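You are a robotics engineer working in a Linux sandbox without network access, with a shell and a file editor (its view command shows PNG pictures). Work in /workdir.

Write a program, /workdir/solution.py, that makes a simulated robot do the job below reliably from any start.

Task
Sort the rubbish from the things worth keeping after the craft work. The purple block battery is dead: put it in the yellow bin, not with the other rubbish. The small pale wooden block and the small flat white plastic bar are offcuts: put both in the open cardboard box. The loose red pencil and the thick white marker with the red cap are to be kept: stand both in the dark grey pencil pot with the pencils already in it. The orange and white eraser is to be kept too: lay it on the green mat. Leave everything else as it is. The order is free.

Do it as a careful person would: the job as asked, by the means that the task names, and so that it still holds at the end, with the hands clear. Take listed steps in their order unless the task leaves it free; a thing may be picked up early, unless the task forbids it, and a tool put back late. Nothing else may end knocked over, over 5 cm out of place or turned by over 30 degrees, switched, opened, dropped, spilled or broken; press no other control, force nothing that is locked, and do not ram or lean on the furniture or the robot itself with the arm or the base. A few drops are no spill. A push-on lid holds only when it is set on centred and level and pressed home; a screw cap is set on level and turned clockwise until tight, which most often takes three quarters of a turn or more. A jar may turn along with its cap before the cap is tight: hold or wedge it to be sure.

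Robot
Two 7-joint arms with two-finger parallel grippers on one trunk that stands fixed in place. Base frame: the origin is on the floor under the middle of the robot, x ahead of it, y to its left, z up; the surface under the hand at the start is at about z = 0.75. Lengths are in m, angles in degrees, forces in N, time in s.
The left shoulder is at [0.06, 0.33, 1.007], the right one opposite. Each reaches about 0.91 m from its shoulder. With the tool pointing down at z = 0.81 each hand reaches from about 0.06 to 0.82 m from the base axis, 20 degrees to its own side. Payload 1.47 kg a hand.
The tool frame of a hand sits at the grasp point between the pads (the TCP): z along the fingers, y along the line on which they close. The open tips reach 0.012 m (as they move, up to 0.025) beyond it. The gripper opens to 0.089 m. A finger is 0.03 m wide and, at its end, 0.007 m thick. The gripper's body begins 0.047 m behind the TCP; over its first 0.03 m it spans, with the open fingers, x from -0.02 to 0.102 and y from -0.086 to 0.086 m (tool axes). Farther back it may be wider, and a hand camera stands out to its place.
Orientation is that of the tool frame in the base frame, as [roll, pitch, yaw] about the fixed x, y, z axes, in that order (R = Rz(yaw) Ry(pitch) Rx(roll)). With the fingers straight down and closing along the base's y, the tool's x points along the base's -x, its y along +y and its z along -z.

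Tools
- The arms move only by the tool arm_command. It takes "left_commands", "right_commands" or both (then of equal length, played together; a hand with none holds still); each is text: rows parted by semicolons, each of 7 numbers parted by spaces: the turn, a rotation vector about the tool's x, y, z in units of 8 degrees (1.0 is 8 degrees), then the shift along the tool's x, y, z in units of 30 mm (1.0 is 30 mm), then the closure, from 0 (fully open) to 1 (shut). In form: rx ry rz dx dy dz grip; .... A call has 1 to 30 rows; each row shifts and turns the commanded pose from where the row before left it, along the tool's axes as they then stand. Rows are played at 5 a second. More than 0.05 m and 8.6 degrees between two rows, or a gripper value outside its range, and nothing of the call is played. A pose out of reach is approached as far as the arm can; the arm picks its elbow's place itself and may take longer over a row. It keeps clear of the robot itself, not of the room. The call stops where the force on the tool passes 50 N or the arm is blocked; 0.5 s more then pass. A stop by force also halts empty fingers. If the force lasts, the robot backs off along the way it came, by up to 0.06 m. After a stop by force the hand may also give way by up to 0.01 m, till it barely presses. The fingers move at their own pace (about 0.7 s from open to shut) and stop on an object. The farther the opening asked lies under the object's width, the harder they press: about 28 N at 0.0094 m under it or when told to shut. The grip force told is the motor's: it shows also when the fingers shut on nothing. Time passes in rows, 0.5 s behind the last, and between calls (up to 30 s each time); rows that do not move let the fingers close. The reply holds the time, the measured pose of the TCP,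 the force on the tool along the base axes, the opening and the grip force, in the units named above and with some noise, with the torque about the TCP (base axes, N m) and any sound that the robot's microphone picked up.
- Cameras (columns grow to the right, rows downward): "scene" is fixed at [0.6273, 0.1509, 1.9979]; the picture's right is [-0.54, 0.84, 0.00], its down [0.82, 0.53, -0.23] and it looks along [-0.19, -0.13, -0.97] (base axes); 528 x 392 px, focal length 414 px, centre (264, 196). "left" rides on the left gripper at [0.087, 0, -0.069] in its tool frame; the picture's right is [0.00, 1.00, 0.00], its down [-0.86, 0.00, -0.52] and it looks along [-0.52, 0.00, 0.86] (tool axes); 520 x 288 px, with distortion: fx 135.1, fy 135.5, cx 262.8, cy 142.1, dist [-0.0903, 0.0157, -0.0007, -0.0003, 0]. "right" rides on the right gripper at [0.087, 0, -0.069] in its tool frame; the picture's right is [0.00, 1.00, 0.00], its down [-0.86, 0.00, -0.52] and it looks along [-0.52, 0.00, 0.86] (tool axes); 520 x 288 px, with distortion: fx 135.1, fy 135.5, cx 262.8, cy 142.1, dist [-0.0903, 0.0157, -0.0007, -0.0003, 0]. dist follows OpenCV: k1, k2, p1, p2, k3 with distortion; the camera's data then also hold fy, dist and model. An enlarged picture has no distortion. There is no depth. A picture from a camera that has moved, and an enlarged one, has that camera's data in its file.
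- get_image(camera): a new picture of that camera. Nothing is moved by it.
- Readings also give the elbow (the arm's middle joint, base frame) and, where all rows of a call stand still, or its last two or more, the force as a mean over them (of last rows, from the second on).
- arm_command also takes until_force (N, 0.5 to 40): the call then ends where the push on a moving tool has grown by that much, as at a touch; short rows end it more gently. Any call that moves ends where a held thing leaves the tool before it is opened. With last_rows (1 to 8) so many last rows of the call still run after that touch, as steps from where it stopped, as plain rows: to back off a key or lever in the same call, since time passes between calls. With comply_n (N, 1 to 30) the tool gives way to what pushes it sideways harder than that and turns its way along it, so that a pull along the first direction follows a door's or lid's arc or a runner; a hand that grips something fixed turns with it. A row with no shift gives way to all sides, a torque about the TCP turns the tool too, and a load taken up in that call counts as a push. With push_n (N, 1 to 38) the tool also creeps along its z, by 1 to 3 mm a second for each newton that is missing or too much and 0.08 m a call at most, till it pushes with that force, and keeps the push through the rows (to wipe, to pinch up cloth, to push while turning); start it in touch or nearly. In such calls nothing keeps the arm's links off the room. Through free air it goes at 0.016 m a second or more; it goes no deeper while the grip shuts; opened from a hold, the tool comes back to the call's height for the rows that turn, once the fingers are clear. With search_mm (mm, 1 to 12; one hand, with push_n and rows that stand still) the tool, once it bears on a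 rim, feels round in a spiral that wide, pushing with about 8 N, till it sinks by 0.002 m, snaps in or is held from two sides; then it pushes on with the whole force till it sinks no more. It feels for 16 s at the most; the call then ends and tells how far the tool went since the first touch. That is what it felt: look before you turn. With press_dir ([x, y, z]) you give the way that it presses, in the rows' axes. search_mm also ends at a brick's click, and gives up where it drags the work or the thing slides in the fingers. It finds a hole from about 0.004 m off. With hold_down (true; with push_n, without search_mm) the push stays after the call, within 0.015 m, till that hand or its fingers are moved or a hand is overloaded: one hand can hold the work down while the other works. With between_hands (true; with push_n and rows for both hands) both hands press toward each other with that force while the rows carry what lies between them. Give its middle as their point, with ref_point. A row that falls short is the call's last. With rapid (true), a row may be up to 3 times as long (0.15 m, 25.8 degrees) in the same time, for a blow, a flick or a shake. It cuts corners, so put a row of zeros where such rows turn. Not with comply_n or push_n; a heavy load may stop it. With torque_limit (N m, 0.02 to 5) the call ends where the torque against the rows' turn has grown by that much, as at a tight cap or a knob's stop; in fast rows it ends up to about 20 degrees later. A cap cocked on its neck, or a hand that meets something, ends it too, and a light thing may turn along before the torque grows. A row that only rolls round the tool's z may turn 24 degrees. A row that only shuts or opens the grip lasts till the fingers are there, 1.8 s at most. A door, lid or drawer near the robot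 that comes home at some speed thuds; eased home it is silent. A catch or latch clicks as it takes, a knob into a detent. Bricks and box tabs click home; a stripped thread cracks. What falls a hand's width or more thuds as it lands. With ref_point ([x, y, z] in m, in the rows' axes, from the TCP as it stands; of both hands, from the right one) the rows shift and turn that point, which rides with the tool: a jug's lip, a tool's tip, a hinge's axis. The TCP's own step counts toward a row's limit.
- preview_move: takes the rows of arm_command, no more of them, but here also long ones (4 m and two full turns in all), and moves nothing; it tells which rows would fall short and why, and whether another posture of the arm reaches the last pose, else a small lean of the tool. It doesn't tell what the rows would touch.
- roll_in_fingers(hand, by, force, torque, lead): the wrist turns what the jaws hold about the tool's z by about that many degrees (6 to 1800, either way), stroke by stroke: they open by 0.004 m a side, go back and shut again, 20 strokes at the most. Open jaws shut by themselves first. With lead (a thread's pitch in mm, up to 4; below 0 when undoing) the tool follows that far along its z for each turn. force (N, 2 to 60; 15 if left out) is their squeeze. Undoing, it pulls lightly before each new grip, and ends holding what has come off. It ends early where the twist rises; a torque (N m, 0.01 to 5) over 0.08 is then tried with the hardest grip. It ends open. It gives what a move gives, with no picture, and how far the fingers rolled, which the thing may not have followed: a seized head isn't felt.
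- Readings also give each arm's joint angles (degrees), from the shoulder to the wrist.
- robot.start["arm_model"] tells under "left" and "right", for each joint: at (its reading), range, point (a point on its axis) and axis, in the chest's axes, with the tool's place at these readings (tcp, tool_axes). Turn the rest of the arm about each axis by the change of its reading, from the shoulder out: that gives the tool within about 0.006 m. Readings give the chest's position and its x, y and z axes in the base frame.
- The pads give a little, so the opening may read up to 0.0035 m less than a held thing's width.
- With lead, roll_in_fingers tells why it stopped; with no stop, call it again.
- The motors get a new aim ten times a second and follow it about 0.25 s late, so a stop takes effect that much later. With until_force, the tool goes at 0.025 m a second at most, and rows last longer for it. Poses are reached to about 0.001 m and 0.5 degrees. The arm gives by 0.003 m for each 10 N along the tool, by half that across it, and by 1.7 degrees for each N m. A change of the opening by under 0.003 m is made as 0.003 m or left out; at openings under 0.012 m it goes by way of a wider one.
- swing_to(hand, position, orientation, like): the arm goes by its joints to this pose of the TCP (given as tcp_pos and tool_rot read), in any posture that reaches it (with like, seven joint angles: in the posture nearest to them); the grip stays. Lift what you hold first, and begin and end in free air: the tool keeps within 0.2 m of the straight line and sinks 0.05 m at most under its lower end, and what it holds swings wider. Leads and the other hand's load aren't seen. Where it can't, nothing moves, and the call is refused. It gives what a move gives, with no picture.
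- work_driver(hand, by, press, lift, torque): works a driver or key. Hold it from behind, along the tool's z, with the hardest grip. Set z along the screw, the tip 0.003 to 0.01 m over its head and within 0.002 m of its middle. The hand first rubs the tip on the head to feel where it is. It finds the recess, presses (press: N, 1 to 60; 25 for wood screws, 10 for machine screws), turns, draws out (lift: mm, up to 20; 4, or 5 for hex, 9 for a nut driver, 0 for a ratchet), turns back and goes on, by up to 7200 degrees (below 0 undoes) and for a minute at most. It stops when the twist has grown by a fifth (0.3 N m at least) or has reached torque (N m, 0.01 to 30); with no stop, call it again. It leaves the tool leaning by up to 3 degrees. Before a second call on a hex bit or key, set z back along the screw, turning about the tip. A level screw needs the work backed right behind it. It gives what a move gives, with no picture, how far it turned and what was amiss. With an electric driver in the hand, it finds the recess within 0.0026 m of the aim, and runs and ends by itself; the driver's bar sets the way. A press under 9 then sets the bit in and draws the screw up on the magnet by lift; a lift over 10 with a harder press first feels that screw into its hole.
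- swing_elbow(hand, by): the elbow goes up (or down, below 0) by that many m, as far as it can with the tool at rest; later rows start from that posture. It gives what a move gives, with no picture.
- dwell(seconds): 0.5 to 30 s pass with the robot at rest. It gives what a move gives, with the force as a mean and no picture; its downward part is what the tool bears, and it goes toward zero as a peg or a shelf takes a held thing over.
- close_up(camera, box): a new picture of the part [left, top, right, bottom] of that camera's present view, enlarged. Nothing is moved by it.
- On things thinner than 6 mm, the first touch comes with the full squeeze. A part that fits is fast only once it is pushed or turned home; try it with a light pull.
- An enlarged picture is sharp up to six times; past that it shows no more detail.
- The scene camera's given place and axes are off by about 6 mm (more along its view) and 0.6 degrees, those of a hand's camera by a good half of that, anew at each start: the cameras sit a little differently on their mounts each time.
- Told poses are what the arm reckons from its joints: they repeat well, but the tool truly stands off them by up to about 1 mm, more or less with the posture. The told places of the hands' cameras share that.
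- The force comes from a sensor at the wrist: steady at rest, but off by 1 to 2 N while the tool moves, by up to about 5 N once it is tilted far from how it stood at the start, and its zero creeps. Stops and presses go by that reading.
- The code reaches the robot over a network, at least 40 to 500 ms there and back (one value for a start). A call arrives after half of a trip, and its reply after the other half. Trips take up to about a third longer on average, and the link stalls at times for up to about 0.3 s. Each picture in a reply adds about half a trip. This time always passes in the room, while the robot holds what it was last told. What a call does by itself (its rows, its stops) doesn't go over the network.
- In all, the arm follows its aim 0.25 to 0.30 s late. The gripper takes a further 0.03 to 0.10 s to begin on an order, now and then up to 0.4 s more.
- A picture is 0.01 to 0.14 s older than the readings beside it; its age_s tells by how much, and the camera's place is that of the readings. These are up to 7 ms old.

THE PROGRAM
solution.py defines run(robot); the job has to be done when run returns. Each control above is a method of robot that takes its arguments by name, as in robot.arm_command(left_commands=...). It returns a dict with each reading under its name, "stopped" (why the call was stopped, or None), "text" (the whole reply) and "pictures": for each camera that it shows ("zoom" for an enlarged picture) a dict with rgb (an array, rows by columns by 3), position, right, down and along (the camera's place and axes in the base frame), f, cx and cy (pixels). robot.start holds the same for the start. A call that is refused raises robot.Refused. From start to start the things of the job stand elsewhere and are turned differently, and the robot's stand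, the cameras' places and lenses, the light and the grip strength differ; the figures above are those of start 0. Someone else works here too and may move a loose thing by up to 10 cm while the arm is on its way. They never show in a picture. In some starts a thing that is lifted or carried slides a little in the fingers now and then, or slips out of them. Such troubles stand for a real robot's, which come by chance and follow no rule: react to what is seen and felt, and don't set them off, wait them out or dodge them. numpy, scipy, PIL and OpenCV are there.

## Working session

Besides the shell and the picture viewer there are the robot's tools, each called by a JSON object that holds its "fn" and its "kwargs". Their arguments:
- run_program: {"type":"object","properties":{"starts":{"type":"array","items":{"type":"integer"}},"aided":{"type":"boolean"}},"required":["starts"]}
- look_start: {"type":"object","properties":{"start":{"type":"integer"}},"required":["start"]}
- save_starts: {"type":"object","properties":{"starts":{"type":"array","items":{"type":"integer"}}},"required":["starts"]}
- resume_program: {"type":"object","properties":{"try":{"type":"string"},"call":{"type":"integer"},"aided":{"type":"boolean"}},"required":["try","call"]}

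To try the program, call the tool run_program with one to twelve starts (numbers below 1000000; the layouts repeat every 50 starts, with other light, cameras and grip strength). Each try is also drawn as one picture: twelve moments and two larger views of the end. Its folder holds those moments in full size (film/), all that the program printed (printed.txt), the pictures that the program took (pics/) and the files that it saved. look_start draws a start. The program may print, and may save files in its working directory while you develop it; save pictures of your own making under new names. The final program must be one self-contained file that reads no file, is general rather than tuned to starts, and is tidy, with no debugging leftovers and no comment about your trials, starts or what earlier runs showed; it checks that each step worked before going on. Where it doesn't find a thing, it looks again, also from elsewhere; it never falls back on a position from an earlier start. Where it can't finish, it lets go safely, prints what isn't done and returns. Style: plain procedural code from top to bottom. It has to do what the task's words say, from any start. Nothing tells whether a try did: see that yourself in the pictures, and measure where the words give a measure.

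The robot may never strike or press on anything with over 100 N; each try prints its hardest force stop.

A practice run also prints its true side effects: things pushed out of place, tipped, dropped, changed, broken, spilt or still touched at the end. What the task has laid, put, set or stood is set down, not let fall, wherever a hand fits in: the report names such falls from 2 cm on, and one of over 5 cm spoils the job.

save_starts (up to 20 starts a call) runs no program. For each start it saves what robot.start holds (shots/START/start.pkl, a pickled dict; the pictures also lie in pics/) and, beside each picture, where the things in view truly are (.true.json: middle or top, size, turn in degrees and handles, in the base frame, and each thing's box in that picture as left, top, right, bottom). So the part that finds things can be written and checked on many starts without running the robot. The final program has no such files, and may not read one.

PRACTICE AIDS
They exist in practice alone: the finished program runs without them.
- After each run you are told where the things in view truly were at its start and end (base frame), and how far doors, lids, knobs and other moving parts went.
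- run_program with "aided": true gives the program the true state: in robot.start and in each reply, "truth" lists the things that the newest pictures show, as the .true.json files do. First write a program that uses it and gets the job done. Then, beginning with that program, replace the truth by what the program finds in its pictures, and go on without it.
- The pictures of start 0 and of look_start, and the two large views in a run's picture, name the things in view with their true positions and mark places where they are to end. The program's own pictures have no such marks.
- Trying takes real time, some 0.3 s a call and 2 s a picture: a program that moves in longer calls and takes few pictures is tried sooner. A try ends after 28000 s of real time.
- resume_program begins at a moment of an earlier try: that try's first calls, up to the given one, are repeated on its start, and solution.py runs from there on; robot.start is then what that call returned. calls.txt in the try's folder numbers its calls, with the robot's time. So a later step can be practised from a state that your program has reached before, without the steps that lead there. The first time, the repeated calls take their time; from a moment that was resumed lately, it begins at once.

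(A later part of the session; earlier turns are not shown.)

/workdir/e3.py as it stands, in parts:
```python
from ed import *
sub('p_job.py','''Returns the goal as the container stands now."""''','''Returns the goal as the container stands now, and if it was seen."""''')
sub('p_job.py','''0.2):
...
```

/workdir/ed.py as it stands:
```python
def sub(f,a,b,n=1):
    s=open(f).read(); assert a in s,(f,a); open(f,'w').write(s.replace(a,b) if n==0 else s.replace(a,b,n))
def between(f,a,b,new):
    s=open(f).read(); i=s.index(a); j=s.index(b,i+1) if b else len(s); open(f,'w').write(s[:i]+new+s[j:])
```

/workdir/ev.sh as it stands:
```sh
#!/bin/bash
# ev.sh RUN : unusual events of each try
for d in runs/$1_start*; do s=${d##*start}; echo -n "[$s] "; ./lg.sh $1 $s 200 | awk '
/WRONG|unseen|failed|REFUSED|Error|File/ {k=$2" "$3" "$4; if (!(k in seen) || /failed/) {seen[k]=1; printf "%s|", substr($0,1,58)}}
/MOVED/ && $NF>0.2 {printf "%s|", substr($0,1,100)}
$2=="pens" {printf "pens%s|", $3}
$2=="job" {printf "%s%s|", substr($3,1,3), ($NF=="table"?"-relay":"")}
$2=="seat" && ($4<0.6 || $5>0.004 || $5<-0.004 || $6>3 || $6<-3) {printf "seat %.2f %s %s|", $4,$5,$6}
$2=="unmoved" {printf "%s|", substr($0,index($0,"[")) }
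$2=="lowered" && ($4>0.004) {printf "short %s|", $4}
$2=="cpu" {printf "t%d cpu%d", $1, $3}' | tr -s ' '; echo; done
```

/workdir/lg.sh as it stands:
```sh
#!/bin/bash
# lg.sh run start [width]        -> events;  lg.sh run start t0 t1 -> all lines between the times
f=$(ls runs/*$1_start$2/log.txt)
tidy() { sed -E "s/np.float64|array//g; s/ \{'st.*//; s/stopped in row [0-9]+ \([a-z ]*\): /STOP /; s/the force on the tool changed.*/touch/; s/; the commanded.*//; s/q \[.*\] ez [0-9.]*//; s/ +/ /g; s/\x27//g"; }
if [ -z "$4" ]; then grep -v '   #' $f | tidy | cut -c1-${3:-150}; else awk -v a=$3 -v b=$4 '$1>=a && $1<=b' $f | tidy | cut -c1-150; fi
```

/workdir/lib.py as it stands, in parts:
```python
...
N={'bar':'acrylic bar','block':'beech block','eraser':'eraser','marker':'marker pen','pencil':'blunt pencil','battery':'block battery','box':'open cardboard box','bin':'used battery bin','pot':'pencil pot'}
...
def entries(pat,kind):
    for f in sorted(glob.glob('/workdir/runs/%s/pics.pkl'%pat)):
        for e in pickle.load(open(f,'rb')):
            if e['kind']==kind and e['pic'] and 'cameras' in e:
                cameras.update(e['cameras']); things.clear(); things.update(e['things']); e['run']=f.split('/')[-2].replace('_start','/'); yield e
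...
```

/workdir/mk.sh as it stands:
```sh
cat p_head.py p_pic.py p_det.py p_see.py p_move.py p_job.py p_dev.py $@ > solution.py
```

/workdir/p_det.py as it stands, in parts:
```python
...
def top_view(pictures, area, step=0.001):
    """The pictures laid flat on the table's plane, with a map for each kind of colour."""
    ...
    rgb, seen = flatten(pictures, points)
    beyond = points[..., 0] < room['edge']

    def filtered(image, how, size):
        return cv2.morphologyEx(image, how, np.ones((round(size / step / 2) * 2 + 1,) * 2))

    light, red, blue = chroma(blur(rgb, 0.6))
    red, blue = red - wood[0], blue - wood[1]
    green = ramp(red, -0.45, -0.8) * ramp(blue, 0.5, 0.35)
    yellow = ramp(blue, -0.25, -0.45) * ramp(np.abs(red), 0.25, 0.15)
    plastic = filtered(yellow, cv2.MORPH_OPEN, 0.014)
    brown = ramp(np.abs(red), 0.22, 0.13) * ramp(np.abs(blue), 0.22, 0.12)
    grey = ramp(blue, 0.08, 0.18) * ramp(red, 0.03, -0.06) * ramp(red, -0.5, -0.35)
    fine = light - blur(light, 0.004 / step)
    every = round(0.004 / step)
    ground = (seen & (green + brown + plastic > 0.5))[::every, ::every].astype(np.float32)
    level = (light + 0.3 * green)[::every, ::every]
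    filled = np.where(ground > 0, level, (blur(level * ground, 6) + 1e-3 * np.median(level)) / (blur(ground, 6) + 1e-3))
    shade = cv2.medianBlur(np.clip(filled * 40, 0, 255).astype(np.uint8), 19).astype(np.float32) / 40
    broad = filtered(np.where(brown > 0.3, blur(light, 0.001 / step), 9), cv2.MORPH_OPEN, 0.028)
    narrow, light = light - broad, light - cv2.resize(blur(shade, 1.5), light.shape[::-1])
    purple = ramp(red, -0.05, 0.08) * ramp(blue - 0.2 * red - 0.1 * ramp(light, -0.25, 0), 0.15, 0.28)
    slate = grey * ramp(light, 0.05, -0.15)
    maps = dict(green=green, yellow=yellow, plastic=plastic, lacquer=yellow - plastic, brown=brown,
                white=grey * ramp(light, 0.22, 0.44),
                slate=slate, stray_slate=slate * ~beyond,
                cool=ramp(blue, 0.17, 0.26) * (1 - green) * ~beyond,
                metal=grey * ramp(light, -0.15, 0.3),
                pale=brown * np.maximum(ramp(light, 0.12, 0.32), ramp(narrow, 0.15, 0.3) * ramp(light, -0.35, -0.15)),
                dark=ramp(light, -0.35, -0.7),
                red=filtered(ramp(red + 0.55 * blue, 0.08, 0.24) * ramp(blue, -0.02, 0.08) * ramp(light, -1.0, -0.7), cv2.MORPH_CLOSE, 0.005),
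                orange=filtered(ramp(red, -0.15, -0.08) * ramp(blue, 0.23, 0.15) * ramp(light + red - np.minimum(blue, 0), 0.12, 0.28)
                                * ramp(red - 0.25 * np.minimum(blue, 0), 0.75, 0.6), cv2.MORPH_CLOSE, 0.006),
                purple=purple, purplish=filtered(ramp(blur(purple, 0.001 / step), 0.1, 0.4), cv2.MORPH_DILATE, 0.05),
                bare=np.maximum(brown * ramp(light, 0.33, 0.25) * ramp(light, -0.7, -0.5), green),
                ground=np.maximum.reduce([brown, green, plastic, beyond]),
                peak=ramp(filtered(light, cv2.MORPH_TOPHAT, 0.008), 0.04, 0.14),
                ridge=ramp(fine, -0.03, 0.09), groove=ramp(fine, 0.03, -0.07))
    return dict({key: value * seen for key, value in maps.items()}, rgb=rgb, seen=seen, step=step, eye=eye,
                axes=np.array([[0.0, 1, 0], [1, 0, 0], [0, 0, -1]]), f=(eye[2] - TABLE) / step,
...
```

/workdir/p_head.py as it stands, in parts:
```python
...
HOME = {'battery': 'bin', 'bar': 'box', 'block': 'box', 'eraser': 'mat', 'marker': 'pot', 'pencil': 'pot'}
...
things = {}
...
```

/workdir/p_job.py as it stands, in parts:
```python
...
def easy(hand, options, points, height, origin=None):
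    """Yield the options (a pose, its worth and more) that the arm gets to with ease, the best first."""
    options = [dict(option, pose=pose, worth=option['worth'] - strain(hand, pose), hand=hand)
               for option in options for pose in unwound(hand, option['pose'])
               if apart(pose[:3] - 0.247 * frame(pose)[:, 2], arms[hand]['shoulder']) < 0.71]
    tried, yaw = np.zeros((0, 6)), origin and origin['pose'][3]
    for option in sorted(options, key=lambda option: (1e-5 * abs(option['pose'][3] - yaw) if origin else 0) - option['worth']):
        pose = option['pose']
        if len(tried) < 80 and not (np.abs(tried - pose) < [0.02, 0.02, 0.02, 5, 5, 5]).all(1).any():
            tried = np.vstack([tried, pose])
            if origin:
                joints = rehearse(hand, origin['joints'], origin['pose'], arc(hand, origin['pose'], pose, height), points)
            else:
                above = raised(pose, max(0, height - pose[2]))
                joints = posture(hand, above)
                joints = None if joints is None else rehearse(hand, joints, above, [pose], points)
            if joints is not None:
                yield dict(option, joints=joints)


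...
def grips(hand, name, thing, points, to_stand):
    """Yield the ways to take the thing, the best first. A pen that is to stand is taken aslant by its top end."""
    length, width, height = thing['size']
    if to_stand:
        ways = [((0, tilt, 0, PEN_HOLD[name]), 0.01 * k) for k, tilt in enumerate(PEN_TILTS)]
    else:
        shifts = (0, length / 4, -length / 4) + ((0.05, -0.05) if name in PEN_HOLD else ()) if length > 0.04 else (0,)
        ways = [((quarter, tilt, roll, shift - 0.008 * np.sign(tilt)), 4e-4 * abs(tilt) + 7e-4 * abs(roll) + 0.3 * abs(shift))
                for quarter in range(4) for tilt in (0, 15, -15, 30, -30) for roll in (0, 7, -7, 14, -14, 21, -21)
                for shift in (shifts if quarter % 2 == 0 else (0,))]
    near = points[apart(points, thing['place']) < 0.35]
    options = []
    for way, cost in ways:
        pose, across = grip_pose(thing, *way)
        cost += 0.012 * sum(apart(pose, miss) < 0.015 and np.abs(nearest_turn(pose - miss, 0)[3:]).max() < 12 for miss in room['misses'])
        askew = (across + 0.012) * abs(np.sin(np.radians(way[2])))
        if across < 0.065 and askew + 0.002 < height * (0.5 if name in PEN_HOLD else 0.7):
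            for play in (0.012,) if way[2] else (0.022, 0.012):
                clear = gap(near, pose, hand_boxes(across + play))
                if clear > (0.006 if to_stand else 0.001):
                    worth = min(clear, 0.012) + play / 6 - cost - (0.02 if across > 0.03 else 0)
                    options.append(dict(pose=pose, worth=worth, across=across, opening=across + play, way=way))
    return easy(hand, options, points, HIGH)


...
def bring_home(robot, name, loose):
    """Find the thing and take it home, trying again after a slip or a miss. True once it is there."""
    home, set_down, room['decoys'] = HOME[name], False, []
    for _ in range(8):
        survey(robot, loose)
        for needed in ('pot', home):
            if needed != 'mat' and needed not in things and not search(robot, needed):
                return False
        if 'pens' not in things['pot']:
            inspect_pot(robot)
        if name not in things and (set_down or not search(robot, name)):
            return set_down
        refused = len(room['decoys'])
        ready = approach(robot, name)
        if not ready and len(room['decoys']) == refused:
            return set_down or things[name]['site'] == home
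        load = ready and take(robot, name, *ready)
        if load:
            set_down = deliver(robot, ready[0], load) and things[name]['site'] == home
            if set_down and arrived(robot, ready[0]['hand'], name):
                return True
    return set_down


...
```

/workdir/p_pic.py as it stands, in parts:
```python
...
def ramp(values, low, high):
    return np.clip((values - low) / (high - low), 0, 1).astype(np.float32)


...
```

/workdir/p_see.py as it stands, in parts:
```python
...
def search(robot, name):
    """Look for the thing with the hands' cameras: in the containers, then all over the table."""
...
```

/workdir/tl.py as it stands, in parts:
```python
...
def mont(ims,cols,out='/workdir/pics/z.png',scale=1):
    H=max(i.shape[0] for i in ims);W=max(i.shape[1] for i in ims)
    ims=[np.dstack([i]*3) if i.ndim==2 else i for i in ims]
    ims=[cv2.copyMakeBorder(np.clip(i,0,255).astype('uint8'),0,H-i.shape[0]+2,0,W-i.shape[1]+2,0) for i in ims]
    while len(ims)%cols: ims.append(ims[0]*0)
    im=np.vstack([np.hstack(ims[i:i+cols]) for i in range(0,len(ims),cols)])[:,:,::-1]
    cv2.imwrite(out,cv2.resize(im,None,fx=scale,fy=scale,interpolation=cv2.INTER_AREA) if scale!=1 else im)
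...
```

```bash
cd /workdir && ./lg.sh 019 1 225 262 | grep -v '#[0-9]' | tail -8; echo; ./lg.sh 019 1 430 447 | tail -9; echo; ./lg.sh 019 3 250 275 | grep -v '#[0-9]' | tail; echo; ./lg.sh 019 4 340 397 | grep -v -E 'marker|pencil|box|bin|pot'
```

```text
 260.1 # spot block hand 0.47 [ 0.254 -0.161 12.796]
 260.1 unseen block hand

 436.1 #196 r [ 0.4967 -0.107 0.8363] w 0.0404 F [0.3, 0.0, 0.1] 
 439.4 #197 r [ 0.4961 -0.1083 0.7888] w 0.0404 F [0.1, 0.3, 0.2] 
 439.4 MOVED marker pen [0.499, -0.106, 0.759] 65.0 -> [0.441, -0.028, 0.759] 78.0 0 hand 0.10
 441.3 #198 r [ 0.4967 -0.1083 0.7742] w 0.0404 F [0.0, -0.1, 0.8] STOP touch
 442.9 #199 r [ 0.4965 -0.108 0.7762] w 0.0404 F [0.1, 0.1, 0.2] 
 444.4 #200 r [ 0.4966 -0.108 0.7761] w 0.0 F [0.1, 0.1, 0.2] 
 444.4 grip marker dz -0.0005 width 0.0
 445.9 #201 r [ 0.4966 -0.108 0.7761] w 0.04 F [-0.1, 0.1, 0.1] 
 445.9 take failed marker [ 0.0003 0.0002 -0.0005 -0.2976 0.1 -0.1 ]

 267.6 # err bin scene 0.73 [ 1.9 2.6 -0.7]
 267.6 # spot pot scene 0.47 [0.53 0.048 0.391]
 267.6 # err pot scene 0.47 [-0.2 -1.8 0. ]
 267.6 # spot eraser scene 1.00 [ 0.648 -0.061 45.372]
 267.6 # err eraser scene 1.00 [-1.5 -0.8 0.4]
 267.6 # spot marker scene 0.86 [ 0.549 -0.184 294.106]
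 267.6 # err marker scene 0.86 [ 0.1 1. -0.9]
 267.6 # spot pencil scene 0.78 [ 0.364 -0.026 186.074]
 267.6 # err pencil scene 0.78 [ 0.5 -0.8 0.1]
 267.6 job eraser left [ 0.6574 -0.0473 0.7852 225.3719 15. -7. ] (2, 15, -7) 0.034 mat

 340.9 #155 l [ 0.3572 -0.1832 0.7764] w 0.0219 F [0.3, 0.2, -0.1] 
 340.9 grip eraser dz -0.0001 width 0.0219
 340.9 goal eraser [ 0.71 0.2297 0.7794 90. -0.2 0. ] worth -0.0232
 340.9 carry 19 [0.06 0.06 0.1 0.19 0.21 0.13 0.07]
 347.2 #156 l [0.7066 0.2289 0.8223] w 0.0 F [0.2, 0.0, -0.2] STOP the held thing left the tool
 347.2 MOVED eraser [0.356, -0.184, 0.756] -129.0 -> [0.669, 0.204, 0.759] -93.0 0 hand 0.08
 347.2 deliver failed eraser 0.0
 348.8 #157 l [0.7068 0.2288 0.8226] w 0.0308 F [0.3, 0.2, 0.0] 
 350.9 #158 l [0.7066 0.2286 0.8523] w 0.0308 F [0.2, 0.0, -0.1] 
 353.1 #159 l [0.7069 0.2291 0.9804] w 0.0308 F [-0.2, 0.1, 0.0] 
 355.5 #160 l [0.4727 0.6665 1.0255] w 0.0308 F [0.4, 0.1, 0.3] 
 358.4 #161 l [0.0806 0.7401 1.0505] w 0.0308 F [0.3, 0.0, -0.1] 
 360.7 #162 l [0.0795 0.7403 1.0494] w 0.0308 F [0.4, 0.1, 0.1] 
 360.7 # err eraser scene 1.00 [-0.2 0.5 0.2]
 360.7 job eraser left [ 0.6688 0.2045 0.7795 87.2353 0. 0. ] (2, 0, 0) 0.044 mat
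 378.3 #170 l [0.4677 0.6474 1.0243] w 0.0308 F [-0.2, 0.1, -0.3] 
 380.5 #171 l [0.6684 0.2042 1. ] w 0.0308 F [-0.3, -0.1, 0.4] 
 383.4 #172 l [0.6685 0.2045 0.8494] w 0.044 F [-0.2, 0.3, 0.0] 
 383.4 # err eraser hand 1.00 [0.1 0.4 0.2]
 385.9 #174 l [0.6692 0.2042 0.8401] w 0.044 F [0.0, 0.3, 0.1] 
 385.9 MOVED eraser [0.669, 0.204, 0.759] -93.0 -> [0.729, 0.228, 0.759] -84.0 0 hand 0.10
 389.2 #175 l [0.6686 0.205 0.7916] w 0.044 F [0.4, 0.3, 0.1] 
 389.2 MOVED eraser [0.729, 0.228, 0.759] -84.0 -> [0.749, 0.236, 0.759] -82.0 0 hand 0.09
 391.3 #176 l [0.6695 0.2051 0.7773] w 0.044 F [0.0, 0.2, 0.5] STOP touch
 392.8 #177 l [0.6693 0.205 0.7792] w 0.044 F [0.2, 0.3, -0.3] 
 394.4 #178 l [0.6693 0.205 0.7793] w 0.0 F [0.1, 0.1, -0.2] 
 394.4 grip eraser dz -0.0002 width 0.0
 396.1 #179 l [0.6693 0.205 0.7793] w 0.0435 F [0.0, 0.3, 0.0] 
 396.1 take failed eraser [ 0.0002 0.0006 -0.0002 0.066 0. 0.1 ]
```

```bash
cd /workdir && ./lg.sh 019 3 220 263 | grep -v -E 'marker|pencil|box|bin|pot' | tail -12; cat > t_v.py <<'E'
from lib import *
# t_v.py RUN kind name [t0]
ims=[]
for e in entries(sys.argv[1],sys.argv[2]):
    if e['name']==sys.argv[3] and (len(sys.argv)<5 or any(abs(e['t']-float(a))<1.5 for a in sys.argv[4:])): ims+=[p['rgb'] for p in e['pic']]; print(e['run'],e['t'],end='|')
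mont(ims,min(3,len(ims)))
E
python t_v.py 019_start3 look eraser 261.7
```

```text
 251.4 grip eraser dz -0.0009 width 0.0219
 251.4 goal eraser [ 0.6505 -0.0595 0.7786 -135. 0.1 0. ] worth -0.0203
 251.4 carry 7 [0.06 0.07 0.07]
 254.2 #157 r [ 0.6496 -0.0601 0.8183] w 0.0219 F [0.3, 0.0, -0.4] 
 254.2 # truth eraser [0.439, -0.17, 0.756] 56.0 -> [0.648, -0.062, 0.799] 45.0 0 hand 0.02
 256.8 #158 r [ 0.6509 -0.0591 0.7788] w 0.0219 F [0.3, -0.1, 0.3] STOP touch
 256.8 # truth eraser [0.648, -0.062, 0.799] 45.0 -> [0.65, -0.06, 0.759] 45.0 0 hand 0.02
 256.8 lowered eraser 0.0002 0.0219
 257.9 #159 r [ 0.6509 -0.059 0.7788] w 0.0308 F [0.3, 0.1, 0.0] 
 259.7 #160 r [ 0.6508 -0.059 0.8086] w 0.0308 F [0.3, 0.0, -0.2] 
 261.7 #161 r [ 0.6504 -0.0593 0.9801] w 0.0308 F [0.5, 0.1, 0.0] 
 261.7 unseen eraser hand
019/3 261.7|
```

View /workdir/pics/z.png

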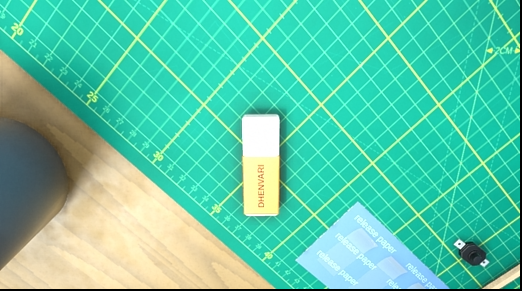

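```bash
cd /workdir && python t_all.py eraser block -v; cat > e4.py <<'E'
from ed import *
sub('p_det.py',"orange=filtered(ramp(red, -0.15, -0.08) * ramp(blue","orange=filtered(ramp(red + glare, -0.15, -0.08) * ramp(blue")
sub('p_det.py',"ramp(light + red - np.minimum(blue, 0), 0.12, 0.28)","ramp(light + red + glare - np.minimum(blue, 0), 0.12, 0.28)")
sub('p_det.py',"    green = ramp(red, -0.45","    glare = 0.15 * ramp(rgb[..., 0], 245, 253)\n    green = ramp(red, -0.45")
sub('p_job.py',"""        if name not in things and (set_down or not search(robot, name)):
            return set_down
""","""        if set_down and things.get(name, dict(site=home))['site'] == home:
            return True
        if name not in things and not search(robot, name):
            return False
""")
sub('p_job.py',"""        ways = [((quarter, tilt, roll, shift - 0.008 * np.sign(tilt)), 4e-4 * abs(tilt) + 7e-4 * abs(roll) + 0.3 * abs(shift))""",
"""        liked = -length / 4 if HOME[name] == 'box' else 0
        ways = [((quarter, tilt, roll, shift - 0.008 * np.sign(tilt)), 4e-4 * abs(tilt) + 7e-4 * abs(roll) + 0.3 * abs(shift - liked))""")
sub('p_job.py','''A pen that is to stand is taken aslant by its top end."""''','''

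    A pen that is to stand is taken aslant by its top end, an offcut by one half, to lie in one end of the box.
    """''')
sub('p_job.py','the best first. \n','the best first.\n')
E
python e4.py; python t_all.py eraser -v
```

```text
eraser S  71 true [0.62 0.86 0.87 0.88 0.93 0.93] far [0.36 0.26 0.26 0.22] S 015/5@299 [  0.275   0.547 178.562] err 7.5
     S 018/23@64 0.62 near 0.00  whi0.82 whi0.83 whi1.00 whi1.00 whi0.94 whi1.00 ora0.98 ora0.98 ora1.00 ora1.00 ora1.00
     S 017/24@468 0.86 near 0.24  whi0.94 whi1.00 whi1.00 whi1.00 whi1.00 whi1.00 ora1.00 ora1.00 ora0.98 ora0.99 ora0.94
eraser H  71 true [0.   0.64 0.65 0.66 0.68 0.78] far [0.12 0.1  0.09 0.09] H 019/2@288 [ 0.273 -0.086 67.773] err 4.0
     H 019/3@261 0.00 near 0.00  whi0.52 whi0.46 whi0.78 whi1.00 whi0.99 whi1.00 ora0.13 ora0.14 ora1.00 ora0.92 ora1.00
     H 019/3@243 0.64 near 0.02  whi1.00 whi1.00 whi1.00 whi1.00 whi1.00 whi1.00 ora1.00 ora1.00 ora0.98 ora1.00 ora0.65
block S  38 true [0.85 0.89 0.89 0.93 0.93 0.95] far [0.79 0.71 0.58 0.53] S 016/18@418 [ 0.698 -0.172  1.281] err 2.5
     S 018/20@58 0.85 near 0.00  pal0.98 pal1.00 pal0.97 pal1.00 pal0.90 pal1.00 lac1.00 lac1.00
     S 017/22@66 0.89 near 0.00  pal1.00 pal0.99 pal1.00 pal0.99 pal1.00 pal0.91 lac1.00 lac1.00
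block H  37 true [0.48 0.74 0.83 0.85 0.89 0.89] far [0.53 0.47 0.43 0.36] H 017/22@588 [ 0.453  0.047 40.79 ] err 4.5
     H 019/1@260 0.48 near 0.35  pal1.00 pal1.00 pal0.99 pal0.98 pal0.50 pal0.98 lac1.00 lac1.00
     H 016/22@733 0.74 near 0.42  pal1.00 pal0.73 pal1.00 pal1.00 pal1.00 pal1.00 lac1.00 lac1.00
block H box 25 true [0.73 0.73 0.76 0.78 0.83 0.85] far [0.36 0.33 0.31 0.26] H 017/24@407 [ 0.497  0.314 97.992] err 3.8
     H 018/12@252 0.73 near 0.25  pal1.00 pal1.00 pal0.89 pal0.99 pal0.84 pal1.00 lac1.00 lac1.00
     H 019/7@239 0.73 near 0.32  pal0.97 pal0.74 pal1.00 pal1.00 pal1.00 pal1.00 lac1.00 lac1.00
eraser S  71 true [0.62 0.86 0.87 0.93 0.93 0.94] far [0.36 0.26 0.26 0.22] S 015/5@299 [  0.275   0.547 178.562] err 7.5
     S 018/23@64 0.62 near 0.00  whi0.82 whi0.83 whi1.00 whi1.00 whi0.94 whi1.00 ora0.98 ora0.98 ora1.00 ora1.00 ora1.00
     S 017/24@468 0.86 near 0.23  whi0.94 whi1.00 whi1.00 whi1.00 whi1.00 whi1.00 ora1.00 ora1.00 ora0.98 ora0.99 ora0.94
eraser H  71 true [0.33 0.64 0.65 0.68 0.78 0.81] far [0.12 0.1  0.09 0.09] H 019/2@288 [ 0.273 -0.086 67.773] err 4.0
     H 019/3@261 0.33 near 0.00  whi0.58 whi0.58 whi1.00 whi1.00 whi1.00 whi1.00 ora0.97 ora0.99 ora1.00 ora1.00 ora1.00
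     H 019/3@243 0.64 near 0.02  whi1.00 whi1.00 whi1.00 whi1.00 whi1.00 whi1.00 ora1.00 ora1.00 ora0.98 ora1.00 ora0.65
```

```bash
cd /workdir && python t_all.py bar marker; python - <<'E'
from ed import *
sub('p_det.py',"white=grey * ramp(light, 0.22, 0.44)","white=grey * ramp(light + glare, 0.22, 0.44)")
E
python t_all.py bar marker eraser; sed -n '/^def grips/,/near = /p' p_job.py
```

```text
bar S  44 true [0.98 0.98 0.98 0.99 0.99 0.99] far [0.93 0.66 0.62 0.61] S 017/24@283 [  0.752   0.455 177.949] err 6.6
bar H  41 true [0.94 0.99 0.99 1.   1.   1.  ] far [0 0 0 0] H d0 None err 4.8
bar H box 24 true [0.82 0.9  0.95 0.96 1.   1.  ] far [0 0 0 0] H 014/6@308 None err 3.2
marker S  67 true [0.43 0.72 0.75 0.77 0.78 0.78] far [0.05 0.05 0.04 0.04] S 019/2@65 [  0.733   0.455 168.263] err 4.1
marker H  68 true [0.16 0.44 0.53 0.57 0.57 0.62] far [0.02 0.   0.   0.  ] H 019/3@329 [  0.62   -0.223 195.444] err 5.8
bar S  44 true [0.98 0.98 0.98 0.99 0.99 0.99] far [0.93 0.66 0.62 0.61] S 017/24@283 [  0.752   0.455 177.949] err 6.6
bar H  41 true [0.94 0.99 0.99 1.   1.   1.  ] far [0 0 0 0] H d0 None err 4.8
bar H box 24 true [0.82 0.95 0.96 1.   1.   1.  ] far [0 0 0 0] H 014/6@308 None err 3.2
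marker S  67 true [0.43 0.72 0.75 0.77 0.78 0.78] far [0.05 0.05 0.04 0.04] S 019/2@65 [  0.733   0.455 168.263] err 4.1
marker H  68 true [0.16 0.44 0.53 0.57 0.57 0.62] far [0.02 0.   0.   0.  ] H 019/3@329 [  0.62   -0.223 195.444] err 5.8
eraser S  71 true [0.65 0.86 0.87 0.93 0.93 0.93] far [0.36 0.26 0.26 0.22] S 015/5@299 [  0.275   0.547 178.562] err 7.5
eraser H  71 true [0.64 0.65 0.68 0.68 0.78 0.81] far [0.12 0.1  0.09 0.09] H 019/2@288 [ 0.273 -0.086 67.773] err 4.0
def grips(hand, name, thing, points, to_stand):
    """Yield the ways to take the thing, the best first.

    A pen that is to stand is taken aslant by its top end, an offcut by one half, to lie in one end of the box.
    """
    length, width, height = thing['size']
    if to_stand:
        ways = [((0, tilt, 0, PEN_HOLD[name]), 0.01 * k) for k, tilt in enumerate(PEN_TILTS)]
    else:
        shifts = (0, length / 4, -length / 4) + ((0.05, -0.05) if name in PEN_HOLD else ()) if length > 0.04 else (0,)
        liked = -length / 4 if HOME[name] == 'box' else 0
        ways = [((quarter, tilt, roll, shift - 0.008 * np.sign(tilt)), 4e-4 * abs(tilt) + 7e-4 * abs(roll) + 0.3 * abs(shift - liked))
                for quarter in range(4) for tilt in (0, 15, -15, 30, -30) for roll in (0, 7, -7, 14, -14, 21, -21)
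                for shift in (shifts if quarter % 2 == 0 else (0,))]
    near = points[apart(points, thing['place']) < 0.35]
```

```bash
cd /workdir && cat > t_w.py <<'E'
from lib import *
ims=[]
for e in entries('017_start24','survey'):
    if abs(e['t']-283)<1.5:
        V=top_view(e['pic'],(0.62,0.9,0.3,0.62),0.0007); ims+=[V['rgb'],V['white']*255]
for e in entries('019_start3','look'):
    if abs(e['t']-329)<1.5: ims+=[e['pic'][0]['rgb']]; print(e['name'],e['T'][N['marker']], e['things']['marker'])
mont(ims,3)
E
python t_w.py; ./lg.sh 019 3 300 345 | grep -v -E 'pencil|box|bin|pot' | tail -12
```

```text
marker {'name': 'marker pen', 'centre': [0.549, -0.185, 0.759], 'size': [0.135, 0.02, 0.018], 'yaw': -65.0, 'tilt': 0, 'foot_top_z': [0.75, 0.768]} {'rating': 0.8766219019889832, 'place': array([  0.549,  -0.184, 294.006]), 'size': (0.135, 0.018, 0.018), 'site': 'table', 'base': 0.75}
 329.7 #200 r [ 0.5491 -0.1829 0.8464] w 0.0399 F [0.5, 0.3, 0.2] 
 329.7 # err marker hand 0.85 [ 0.5 2.6 -1.1]
 331.2 #202 r [ 0.5502 -0.1818 0.8368] w 0.0399 F [0.5, 0.3, 0.1] 
 334.1 #203 r [ 0.5495 -0.1835 0.7887] w 0.0399 F [0.5, 0.3, 0.0] 
 335.7 #204 r [ 0.5498 -0.1822 0.7742] w 0.0399 F [0.2, 0.2, 0.8] STOP touch
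 336.9 #205 r [ 0.5495 -0.1821 0.7764] w 0.0399 F [0.5, 0.3, 0.0] 
 337.9 #206 r [ 0.5495 -0.1821 0.7764] w 0.0168 F [0.5, 0.2, 0.1] 
 337.9 grip marker dz -0.0002 width 0.0168
 337.9 goal marker [ 0.4501 -0.1803 0.7764 -75. 0. 0. ] worth 0.0143
 337.9 carry 30 [0.06 0.06 0.06 0.06 0.06 0.06 0.06 0.06 0.07 0.07]
 344.6 #207 r [ 0.454 -0.1808 0.8161] w 0.0168 F [0.6, 0.3, -0.1] 
 344.6 # truth marker pen [0.549, -0.185, 0.759] -67.0 -> [0.455, -0.179, 0.799] 97.0 1 hand 0.02
```

View /workdir/pics/z.png

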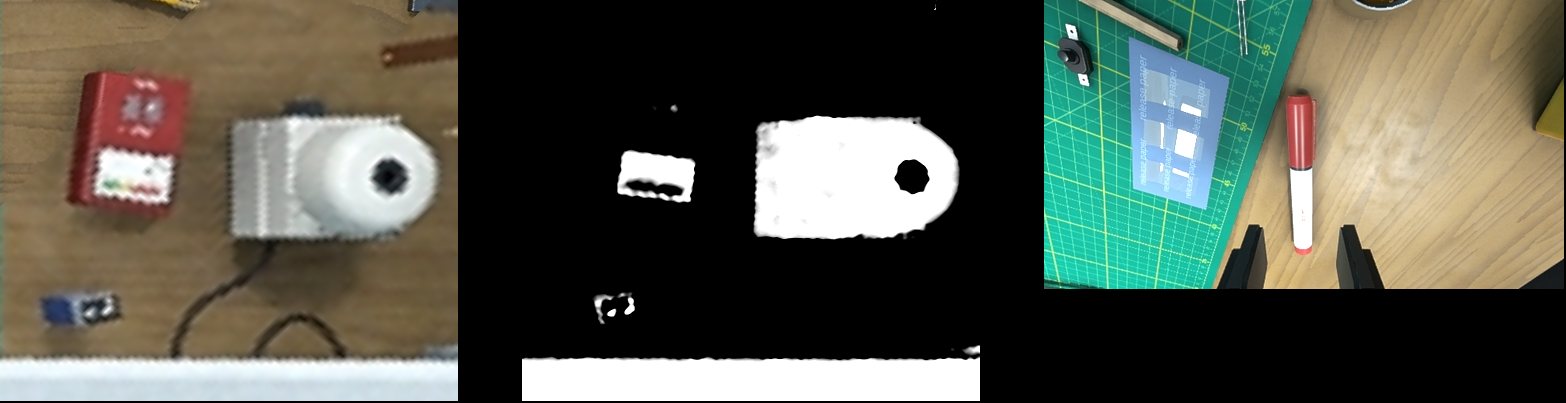

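```bash
cd /workdir && sh mk.sh && python - <<'E'
from ed import *
sub('ev.sh',"""/WRONG|unseen|failed|REFUSED|Error|File/ {""","""/WRONG|unseen|failed|REFUSED|Error|File/ && !(/unseen .* scene/) && !(/WRONG marker hand/) {""")
sub('ev.sh','''$2=="unmoved" {printf "%s|", substr($0,index($0,"[")) }''','''$2=="unmoved" && !/0\\.9[1-9]|1\\./ {printf "%s|", substr($0,index($0,"[")) }
$2=="goal" && /drop/ && $3!="pencil" && $3!="marker" {printf "w%.0f%s|", $(NF-2)*1000, ($NF>0?" DROP":"") }''')
E
```

```text
(no output)
```

{"fn": "run_program", "kwargs": {"starts": [9,10,14,15,21,27], "aided": true}}

```text
start 9: the program ran to its end; ended at 477 s after 277 calls; force stops 0; side effects: none; picture: runs/020_start9/film.png
truly, at the start (base frame, m): block battery middle [0.322, -0.145, 0.774], turned -103.0 degrees; used battery bin middle [0.442, -0.41, 0.812], turned -161.0 degrees; beech block middle [0.461, -0.064, 0.754], turned -136.0 degrees; open cardboard box middle [0.474, 0.513, 0.82], turned -3.0 degrees; acrylic bar middle [0.7, 0.25, 0.755], turned -90.0 degrees; eraser middle [0.565, -0.033, 0.756], turned 14.0 degrees; craft mat middle [0.866, 0.05, 0.751], turned -90.0 degrees; blunt pencil middle [0.448, 0.133, 0.753], turned 37.0 degrees; pencil pot middle [0.58, 0.1, 0.797], turned -90.0 degrees; marker pen middle [0.416, -0.174, 0.759], turned 174.0 degrees; pencil middle [0.568, 0.117, 0.831], turned 153.0 degrees; pencil middle [0.567, 0.097, 0.82], turned -132.0 degrees; pencil middle [0.576, 0.082, 0.828], turned -76.0 degrees; pencil middle [0.585, 0.115, 0.825], turned 107.0 degrees; pencil middle [0.595, 0.088, 0.83], turned -13.0 degrees; pencil middle [0.6, 0.102, 0.83], turned 38.0 degrees
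truly, at the end (base frame, m): block battery middle [0.462, -0.404, 0.778], turned -162.0 degrees; used battery bin middle [0.442, -0.41, 0.812], turned -161.0 degrees; beech block middle [0.47, 0.472, 0.76], turned -93.0 degrees; open cardboard box middle [0.474, 0.513, 0.82], turned -3.0 degrees; acrylic bar middle [0.475, 0.554, 0.758], turned -93.0 degrees; eraser middle [0.71, 0.28, 0.759], turned 0.0 degrees; craft mat middle [0.866, 0.05, 0.751], turned -90.0 degrees; blunt pencil middle [0.562, 0.082, 0.823], turned -22.0 degrees; pencil pot middle [0.581, 0.101, 0.797], turned -91.0 degrees; marker pen middle [0.598, 0.115, 0.822], turned 109.0 degrees
truly, parts that move: shavings drawer slides from 0 (shut) to 48 (open) mm: -0 at the start, -0 to -0 on the way, -0 at the end; glue gun trigger slides from 0 (shut) to 10 (open) mm: -0 at the start, -0 to -0 on the way, -0 at the end; tester button slides from 0 (shut) to 2 (open) mm: -0 at the start, -0 to -0 on the way, -0 at the end

start 10: the program ran to its end; ended at 762 s after 320 calls; force stops 0; side effects: none; picture: runs/020_start10/film.png
truly, at the start (base frame, m): block battery middle [0.438, 0.05, 0.774], turned 48.0 degrees; used battery bin middle [0.328, -0.47, 0.812], turned -4.0 degrees; beech block middle [0.308, -0.009, 0.754], turned 121.0 degrees; open cardboard box middle [0.421, 0.58, 0.82], turned -4.0 degrees; acrylic bar middle [0.65, 0.25, 0.755], turned -90.0 degrees; eraser middle [0.493, -0.202, 0.756], turned 169.0 degrees; craft mat middle [0.816, 0.05, 0.751], turned -90.0 degrees; blunt pencil middle [0.419, 0.239, 0.753], turned -21.0 degrees; pencil pot middle [0.53, 0.1, 0.797], turned -90.0 degrees; marker pen middle [0.481, -0.073,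 0.759], turned 65.0 degrees; pencil middle [0.518, 0.117, 0.831], turned 153.0 degrees; pencil middle [0.517, 0.097, 0.82], turned -132.0 degrees; pencil middle [0.526, 0.082, 0.828], turned -76.0 degrees; pencil middle [0.535, 0.115, 0.825], turned 107.0 degrees; pencil middle [0.545, 0.088, 0.83], turned -13.0 degrees; pencil middle [0.55, 0.102, 0.83], turned 38.0 degrees
truly, at the end (base frame, m): block battery middle [0.35, -0.474, 0.778], turned 86.0 degrees; used battery bin middle [0.328, -0.47, 0.812], turned -4.0 degrees; beech block middle [0.421, 0.618, 0.76], turned 84.0 degrees; open cardboard box middle [0.421, 0.58, 0.82], turned -4.0 degrees; acrylic bar middle [0.412, 0.538, 0.758], turned 84.0 degrees; eraser middle [0.649, 0.001, 0.759], turned 180.0 degrees; craft mat middle [0.816, 0.05, 0.751], turned -90.0 degrees; blunt pencil middle [0.506, 0.109, 0.823], turned -82.0 degrees; pencil pot middle [0.53, 0.101, 0.797], turned -91.0 degrees; marker pen middle [0.547, 0.117, 0.821], turned 99.0 degrees
truly, parts that move: shavings drawer slides from 0 (shut) to 48 (open) mm: -0 at the start, -0 to -0 on the way, -0 at the end; glue gun trigger slides from 0 (shut) to 10 (open) mm: -0 at the start, -0 to -0 on the way, -0 at the end

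start 14: the program ran to its end; ended at 544 s after 312 calls; force stops 0; side effects: none; picture: runs/020_start14/film.png
truly, at the start (base frame, m): block battery middle [0.432, -0.092, 0.774], turned -109.0 degrees; used battery bin middle [0.372, -0.429, 0.812], turned 174.0 degrees; beech block middle [0.403, 0.127, 0.754], turned 155.0 degrees; open cardboard box middle [0.394, 0.337, 0.82], turned -163.0 degrees; acrylic bar middle [0.65, 0.25, 0.755], turned -90.0 degrees; eraser middle [0.4, -0.209, 0.756], turned -77.0 degrees; craft mat middle [0.816, 0.05, 0.751], turned -90.0 degrees; blunt pencil middle [0.348, -0.022, 0.753], turned 171.0 degrees; pencil pot middle [0.53, 0.1, 0.797], turned -90.0 degrees; marker pen middle [0.558, -0.085, 0.759], turned 103.0 degrees; pencil middle [0.518, 0.117, 0.831], turned 153.0 degrees; pencil middle [0.526, 0.082, 0.828], turned -76.0 degrees; pencil middle [0.517, 0.097, 0.82], turned -132.0 degrees; pencil middle [0.535, 0.115, 0.825], turned 107.0 degrees; pencil middle [0.545, 0.088, 0.83], turned -13.0 degrees; pencil middle [0.55, 0.102, 0.83], turned 38.0 degrees
truly, at the end (base frame, m): block battery middle [0.393, -0.432, 0.778], turned 174.0 degrees; used battery bin middle [0.372, -0.429, 0.812], turned 174.0 degrees; beech block middle [0.414, 0.318, 0.76], turned -102.0 degrees; open cardboard box middle [0.394, 0.337, 0.82], turned -163.0 degrees; acrylic bar middle [0.385, 0.373, 0.758], turned -72.0 degrees; eraser middle [0.659, -0.011, 0.759], turned -90.0 degrees; craft mat middle [0.816, 0.05, 0.751], turned -90.0 degrees; blunt pencil middle [0.511, 0.08, 0.823], turned -27.0 degrees; pencil pot middle [0.53, 0.1, 0.797], turned -90.0 degrees; marker pen middle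 [0.547, 0.115, 0.821], turned 90.0 degrees
truly, parts that move: shavings drawer slides from 0 (shut) to 48 (open) mm: -0 at the start, -0 to -0 on the way, -0 at the end; glue gun trigger slides from 0 (shut) to 10 (open) mm: -0 at the start, -0 to -0 on the way, -0 at the end; tester button slides from 0 (shut) to 2 (open) mm: -0 at the start, -0 to -0 on the way, -0 at the end; spare switch button slides from 0 (shut) to 2 (open) mm: -0 at the start, -0 to -0 on the way, -0 at the end

start 15: the program ran to its end; ended at 649 s after 360 calls; force stops 0; side effects: none; picture: runs/020_start15/film.png
truly, at the start (base frame, m): block battery middle [0.426, -0.002, 0.774], turned 40.0 degrees; used battery bin middle [0.307, -0.272, 0.812], turned -9.0 degrees; beech block middle [0.233, -0.023, 0.754], turned 3.0 degrees; open cardboard box middle [0.316, 0.441, 0.82], turned 77.0 degrees; acrylic bar middle [0.6, 0.3, 0.755], turned -90.0 degrees; eraser middle [0.46, -0.144, 0.756], turned 177.0 degrees; craft mat middle [0.766, 0.1, 0.751], turned -90.0 degrees; blunt pencil middle [0.325, 0.097, 0.753], turned 1.0 degrees; pencil pot middle [0.48, 0.15, 0.797], turned -90.0 degrees; marker pen middle [0.479, -0.012, 0.759], turned 83.0 degrees; pencil middle [0.468, 0.167, 0.831], turned 153.0 degrees; pencil middle [0.476, 0.132, 0.828], turned -76.0 degrees; pencil middle [0.467, 0.147, 0.82], turned -132.0 degrees; pencil middle [0.485, 0.165, 0.825], turned 107.0 degrees; pencil middle [0.495, 0.138, 0.83], turned -13.0 degrees; pencil middle [0.5, 0.152, 0.83], turned 38.0 degrees
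truly, at the end (base frame, m): block battery middle [0.328, -0.276, 0.778], turned -99.0 degrees; used battery bin middle [0.307, -0.272, 0.813], turned -9.0 degrees; beech block middle [0.273, 0.449, 0.76], turned -13.0 degrees; open cardboard box middle [0.316, 0.441, 0.82], turned 77.0 degrees; acrylic bar middle [0.347, 0.435, 0.758], turned 152.0 degrees; eraser middle [0.6, 0.04, 0.759], turned 180.0 degrees; craft mat middle [0.766, 0.1, 0.751], turned -90.0 degrees; blunt pencil middle [0.463, 0.165, 0.823], turned -42.0 degrees; pencil pot middle [0.483, 0.154, 0.797], turned -92.0 degrees; marker pen middle [0.5, 0.171, 0.822], turned 97.0 degrees
truly, parts that move: shavings drawer slides from 0 (shut) to 48 (open) mm: -0 at the start, -0 to -0 on the way, -0 at the end; glue gun trigger slides from 0 (shut) to 10 (open) mm: -0 at the start, -0 to -0 on the way, -0 at the end; tester button slides from 0 (shut) to 2 (open) mm: -0 at the start, -0 to -0 on the way, -0 at the end

start 21: the program ran to its end; ended at 676 s after 314 calls; force stops 0; side effects: none; picture: runs/020_start21/film.png
truly, at the start (base frame, m): block battery middle [0.259, 0.118, 0.774], turned -82.0 degrees; used battery bin middle [0.318, -0.306, 0.812], turned 83.0 degrees; beech block middle [0.327, 0.014, 0.754], turned 123.0 degrees; open cardboard box middle [0.318, 0.482, 0.82], turned -158.0 degrees; acrylic bar middle [0.6, 0.3, 0.755], turned -90.0 degrees; eraser middle [0.267, -0.134, 0.756], turned -94.0 degrees; craft mat middle [0.766, 0.1, 0.751], turned -90.0 degrees; blunt pencil middle [0.305, 0.249, 0.753], turned 54.0 degrees; pencil pot middle [0.48, 0.15, 0.797], turned -90.0 degrees; marker pen middle [0.445, -0.074, 0.759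], turned -158.0 degrees; pencil middle [0.468, 0.167, 0.831], turned 153.0 degrees; pencil middle [0.476, 0.132, 0.828], turned -76.0 degrees; pencil middle [0.467, 0.147, 0.82], turned -132.0 degrees; pencil middle [0.485, 0.165, 0.825], turned 107.0 degrees; pencil middle [0.495, 0.138, 0.83], turned -13.0 degrees; pencil middle [0.5, 0.152, 0.83], turned 38.0 degrees
truly, at the end (base frame, m): block battery middle [0.322, -0.287, 0.778], turned -97.0 degrees; used battery bin middle [0.318, -0.306, 0.812], turned 83.0 degrees; beech block middle [0.306, 0.511, 0.76], turned 112.0 degrees; open cardboard box middle [0.318, 0.482, 0.82], turned -158.0 degrees; acrylic bar middle [0.337, 0.438, 0.758], turned 112.0 degrees; eraser middle [0.609, 0.329, 0.759], turned -135.0 degrees; craft mat middle [0.766, 0.1, 0.751], turned -90.0 degrees; blunt pencil middle [0.504, 0.151, 0.823], turned -98.0 degrees; pencil pot middle [0.478, 0.152, 0.797], turned -91.0 degrees; marker pen middle [0.461, 0.163, 0.822], turned -89.0 degrees
truly, parts that move: shavings drawer slides from 0 (shut) to 48 (open) mm: -0 at the start, -0 to -0 on the way, -0 at the end; glue gun trigger slides from 0 (shut) to 10 (open) mm: -0 at the start, -0 to -0 on the way, -0 at the end; tester button slides from 0 (shut) to 2 (open) mm: -0 at the start, -0 to -0 on the way, -0 at the end

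start 27: the program ran to its end; ended at 533 s after 267 calls; force stops 0; side effects: none; picture: runs/020_start27/film.png
truly, at the start (base frame, m): block battery middle [0.365, -0.145, 0.774], turned 50.0 degrees; used battery bin middle [0.303, -0.357, 0.812], turned 157.0 degrees; beech block middle [0.254, -0.135, 0.754], turned -115.0 degrees; open cardboard box middle [0.338, 0.317, 0.82], turned -7.0 degrees; acrylic bar middle [0.6, 0.25, 0.755], turned -90.0 degrees; eraser middle [0.253, -0.033, 0.756], turned -87.0 degrees; craft mat middle [0.766, 0.05, 0.751], turned -90.0 degrees; blunt pencil middle [0.329, 0.042, 0.753], turned -105.0 degrees; pencil pot middle [0.48, 0.1, 0.797], turned -90.0 degrees; marker pen middle [0.394, -0.051, 0.759], turned -13.0 degrees; pencil middle [0.468, 0.117, 0.831], turned 153.0 degrees; pencil middle [0.485, 0.115, 0.825], turned 107.0 degrees; pencil middle [0.5, 0.102, 0.83], turned 38.0 degrees; pencil middle [0.467, 0.097, 0.82], turned -132.0 degrees; pencil middle [0.476, 0.082, 0.828], turned -76.0 degrees; pencil middle [0.495, 0.088, 0.83], turned -13.0 degrees
truly, at the end (base frame, m): block battery middle [0.323, -0.367, 0.778], turned -23.0 degrees; used battery bin middle [0.303, -0.357, 0.813], turned 157.0 degrees; beech block middle [0.331, 0.28, 0.76], turned 84.0 degrees; open cardboard box middle [0.338, 0.317, 0.82], turned -7.0 degrees; acrylic bar middle [0.339, 0.359, 0.758], turned -96.0 degrees; eraser middle [0.6, 0.239, 0.759], turned -90.0 degrees; craft mat middle [0.766, 0.05, 0.751], turned -90.0 degrees; blunt pencil middle [0.486, 0.076, 0.823], turned 36.0 degrees; pencil pot middle [0.48, 0.1, 0.797], turned -90.0 degrees; marker pen middle [0.459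, 0.108, 0.824], turned 134.0 degrees
truly, parts that move: shavings drawer slides from 0 (shut) to 48 (open) mm: -0 at the start, -0 to -0 on the way, -0 at the end; glue gun trigger slides from 0 (shut) to 10 (open) mm: -0 at the start, -0 to -0 on the way, -0 at the end; tester button slides from 0 (shut) to 2 (open) mm: -0 at the start, -0 to -0 on the way, -0 at the end
```

```bash
cd /workdir && ./ev.sh 020
```

```text
[10] pens6|bat|w30|bar|w27| 227.5 WRONG bar hand 1.00 [-1.8 -3.2 -0.2]|blo|w24|era| 327.1 deliver failed eraser 0.0|era|mar-relay|mar|pens7|pen-relay| 573.2 deliver failed pencil 0.0|pen-relay|pen|pens7|t745 cpu197
[14] pens6|bat|w30|bar|w27|blo|w17|era|mar-relay|mar|mar|pens6|pen-relay|pen| 495.2 unseen pot hand|pens6|t533 cpu162
[15] pens6|bat|w30|bar|[0. 0.2 0.68]|w22|short 0.0064| 181.1 deliver failed bar 0.0|bar| 212.0 WRONG bar hand 0.90 [-2.4 2.8 -2.1]|w22|blo|w27|era| 316.0 take failed eraser [ 0.0009 -0.0011 0.0078 0.1029 -|era|mar-relay|mar|pens7|pen-relay|pen|pens7|t638 cpu173
[21] pens6|bat|w30|short 0.0096|bar|w26| 208.3 deliver failed bar 0.0|bar|w24|blo|w26|short 0.006|era|mar|short 0.0823|pens7|pen-relay|pen|pens7|t659 cpu163
[27] pens6|bat|[0. 0.83]|w30|bar|w26|blo|w26|short 0.0112|era|mar|pens7|pen| 476.9 unseen pot hand|pens7|t520 cpu140
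[9] pens6|bat|w30|bar|w25|blo|w27|era|mar|pens7|pen-relay|pen| 430.8 unseen pot hand|pens6|t466 cpu109
```

```bash
cd /workdir && f() { ./lg.sh 020 $1 $2 $3 | grep -v -E "$4|# spot|# err" | cut -c1-125; echo; }; t() { grep -E "$2" runs/020_start$1/log.txt | head -1 | awk -v d=$3 '{print $1-d, $1+0.1}'; }; f 15 $(t 15 'deliver failed bar' 16) xx | tail -9; f 21 $(t 21 'lowered battery' 9) xx | tail -7; f 27 $(t 27 'lowered block' 9) xx | tail -7;  f 21 $(t 21 'lowered marker' 9) xx | tail -7; f 15 $(t 15 'take failed eraser' 9) xx | tail -7
```

```text
 174.4 site box [0.0006 0.001 1. ]
 177.6 #105 l [0.2954 0.4462 0.8192] w 0.016 F [0.1, 0.4, -0.1] 
 177.6 # truth acrylic bar [0.285, 0.456, 0.965] -43.0 -> [0.286, 0.455, 0.793] -43.0 4 hand 0.03
 180.0 #106 l [0.2956 0.4458 0.7849] w 0.0 F [-0.1, 0.9, 1.0] STOP touch
 180.0 # truth acrylic bar [0.286, 0.455, 0.793] -43.0 -> [0.286, 0.455, 0.758] -41.0 0 hand 0.03
 180.0 lowered bar 0.0064 0.0
 181.1 #107 l [0.2953 0.4465 0.8189] w 0.0 F [-0.1, 0.6, 0.1] STOP the held thing left the tool
 181.1 deliver failed bar 0.0

 146.7 carry 16 [0.09 0.09 0.09 0.18 0.2 0.1 ]
 152.1 #74 r [ 0.321 -0.2863 0.8505] w 0.0176 F [-0.1, 0.2, 0.0] 
 152.1 # truth block battery [0.259, 0.118, 0.774] -79.0 -> [0.32, -0.288, 0.814] -97.0 1 hand 0.04
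 154.8 #75 r [ 0.3226 -0.2859 0.8188] w 0.0176 F [-0.2, 0.0, 1.2] STOP touch
 154.8 # truth block battery [0.32, -0.288, 0.814] -97.0 -> [0.322, -0.288, 0.778] -97.0 0 hand 0.04
 154.8 lowered battery 0.0096 0.0176

 258.7 # truth beech block [0.254, -0.135, 0.755] -114.0 -> [0.331, 0.227, 0.921] 49.0 3 hand 0.03
 261.7 #135 l [0.3309 0.2942 0.8186] w 0.018 F [0.3, -0.2, 0.4] 
 261.7 # truth beech block [0.331, 0.227, 0.921] 49.0 -> [0.329, 0.279, 0.792] 84.0 8 hand 0.03
 264.0 #136 l [0.3316 0.2946 0.7903] w 0.018 F [0.8, -0.1, 0.2] STOP touch
 264.0 # truth beech block [0.329, 0.279, 0.792] 84.0 -> [0.33, 0.28, 0.765] 84.0 6 hand 0.03
 264.0 lowered block 0.0112 0.018

 446.0 seat marker 0.73738664 0 0 0.69599336 0.0 5.0
 449.6 #215 l [0.4891 0.1416 1.0498] w 0.02 F [0.3, 0.0, 0.4] 
 449.6 # truth marker pen [0.498, 0.169, 0.986] -107.0 -> [0.495, 0.165, 0.986] -108.0 93 hand 0.07
 453.9 #216 l [0.4884 0.1408 0.9749] w 0.02 F [-0.1, -0.4, 0.5] STOP touch
 453.9 # truth marker pen [0.495, 0.165, 0.986] -108.0 -> [0.494, 0.165, 0.911] -105.0 94 hand 0.07
 453.9 lowered marker 0.0823 0.02

 310.4 #181 l [ 0.462 -0.1436 0.8474] w 0.044 F [0.0, 0.7, -0.2] 
 311.8 #183 l [ 0.4589 -0.1438 0.8359] w 0.044 F [0.0, 0.7, 0.1] 
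 314.7 #184 l [ 0.4595 -0.1451 0.7887] w 0.044 F [-0.1, 0.5, 0.2] 
 314.7 # truth eraser [0.46, -0.144, 0.756] 177.0 -> [0.501, -0.174, 0.756] 176.0 0 hand 0.06
 316.0 #185 l [ 0.4605 -0.1454 0.7843] w 0.044 F [-0.5, 0.9, 1.0] STOP touch
 316.0 take failed eraser [ 0.0009 -0.0011 0.0078 0.1029 -0.2 -0.3 ]
```

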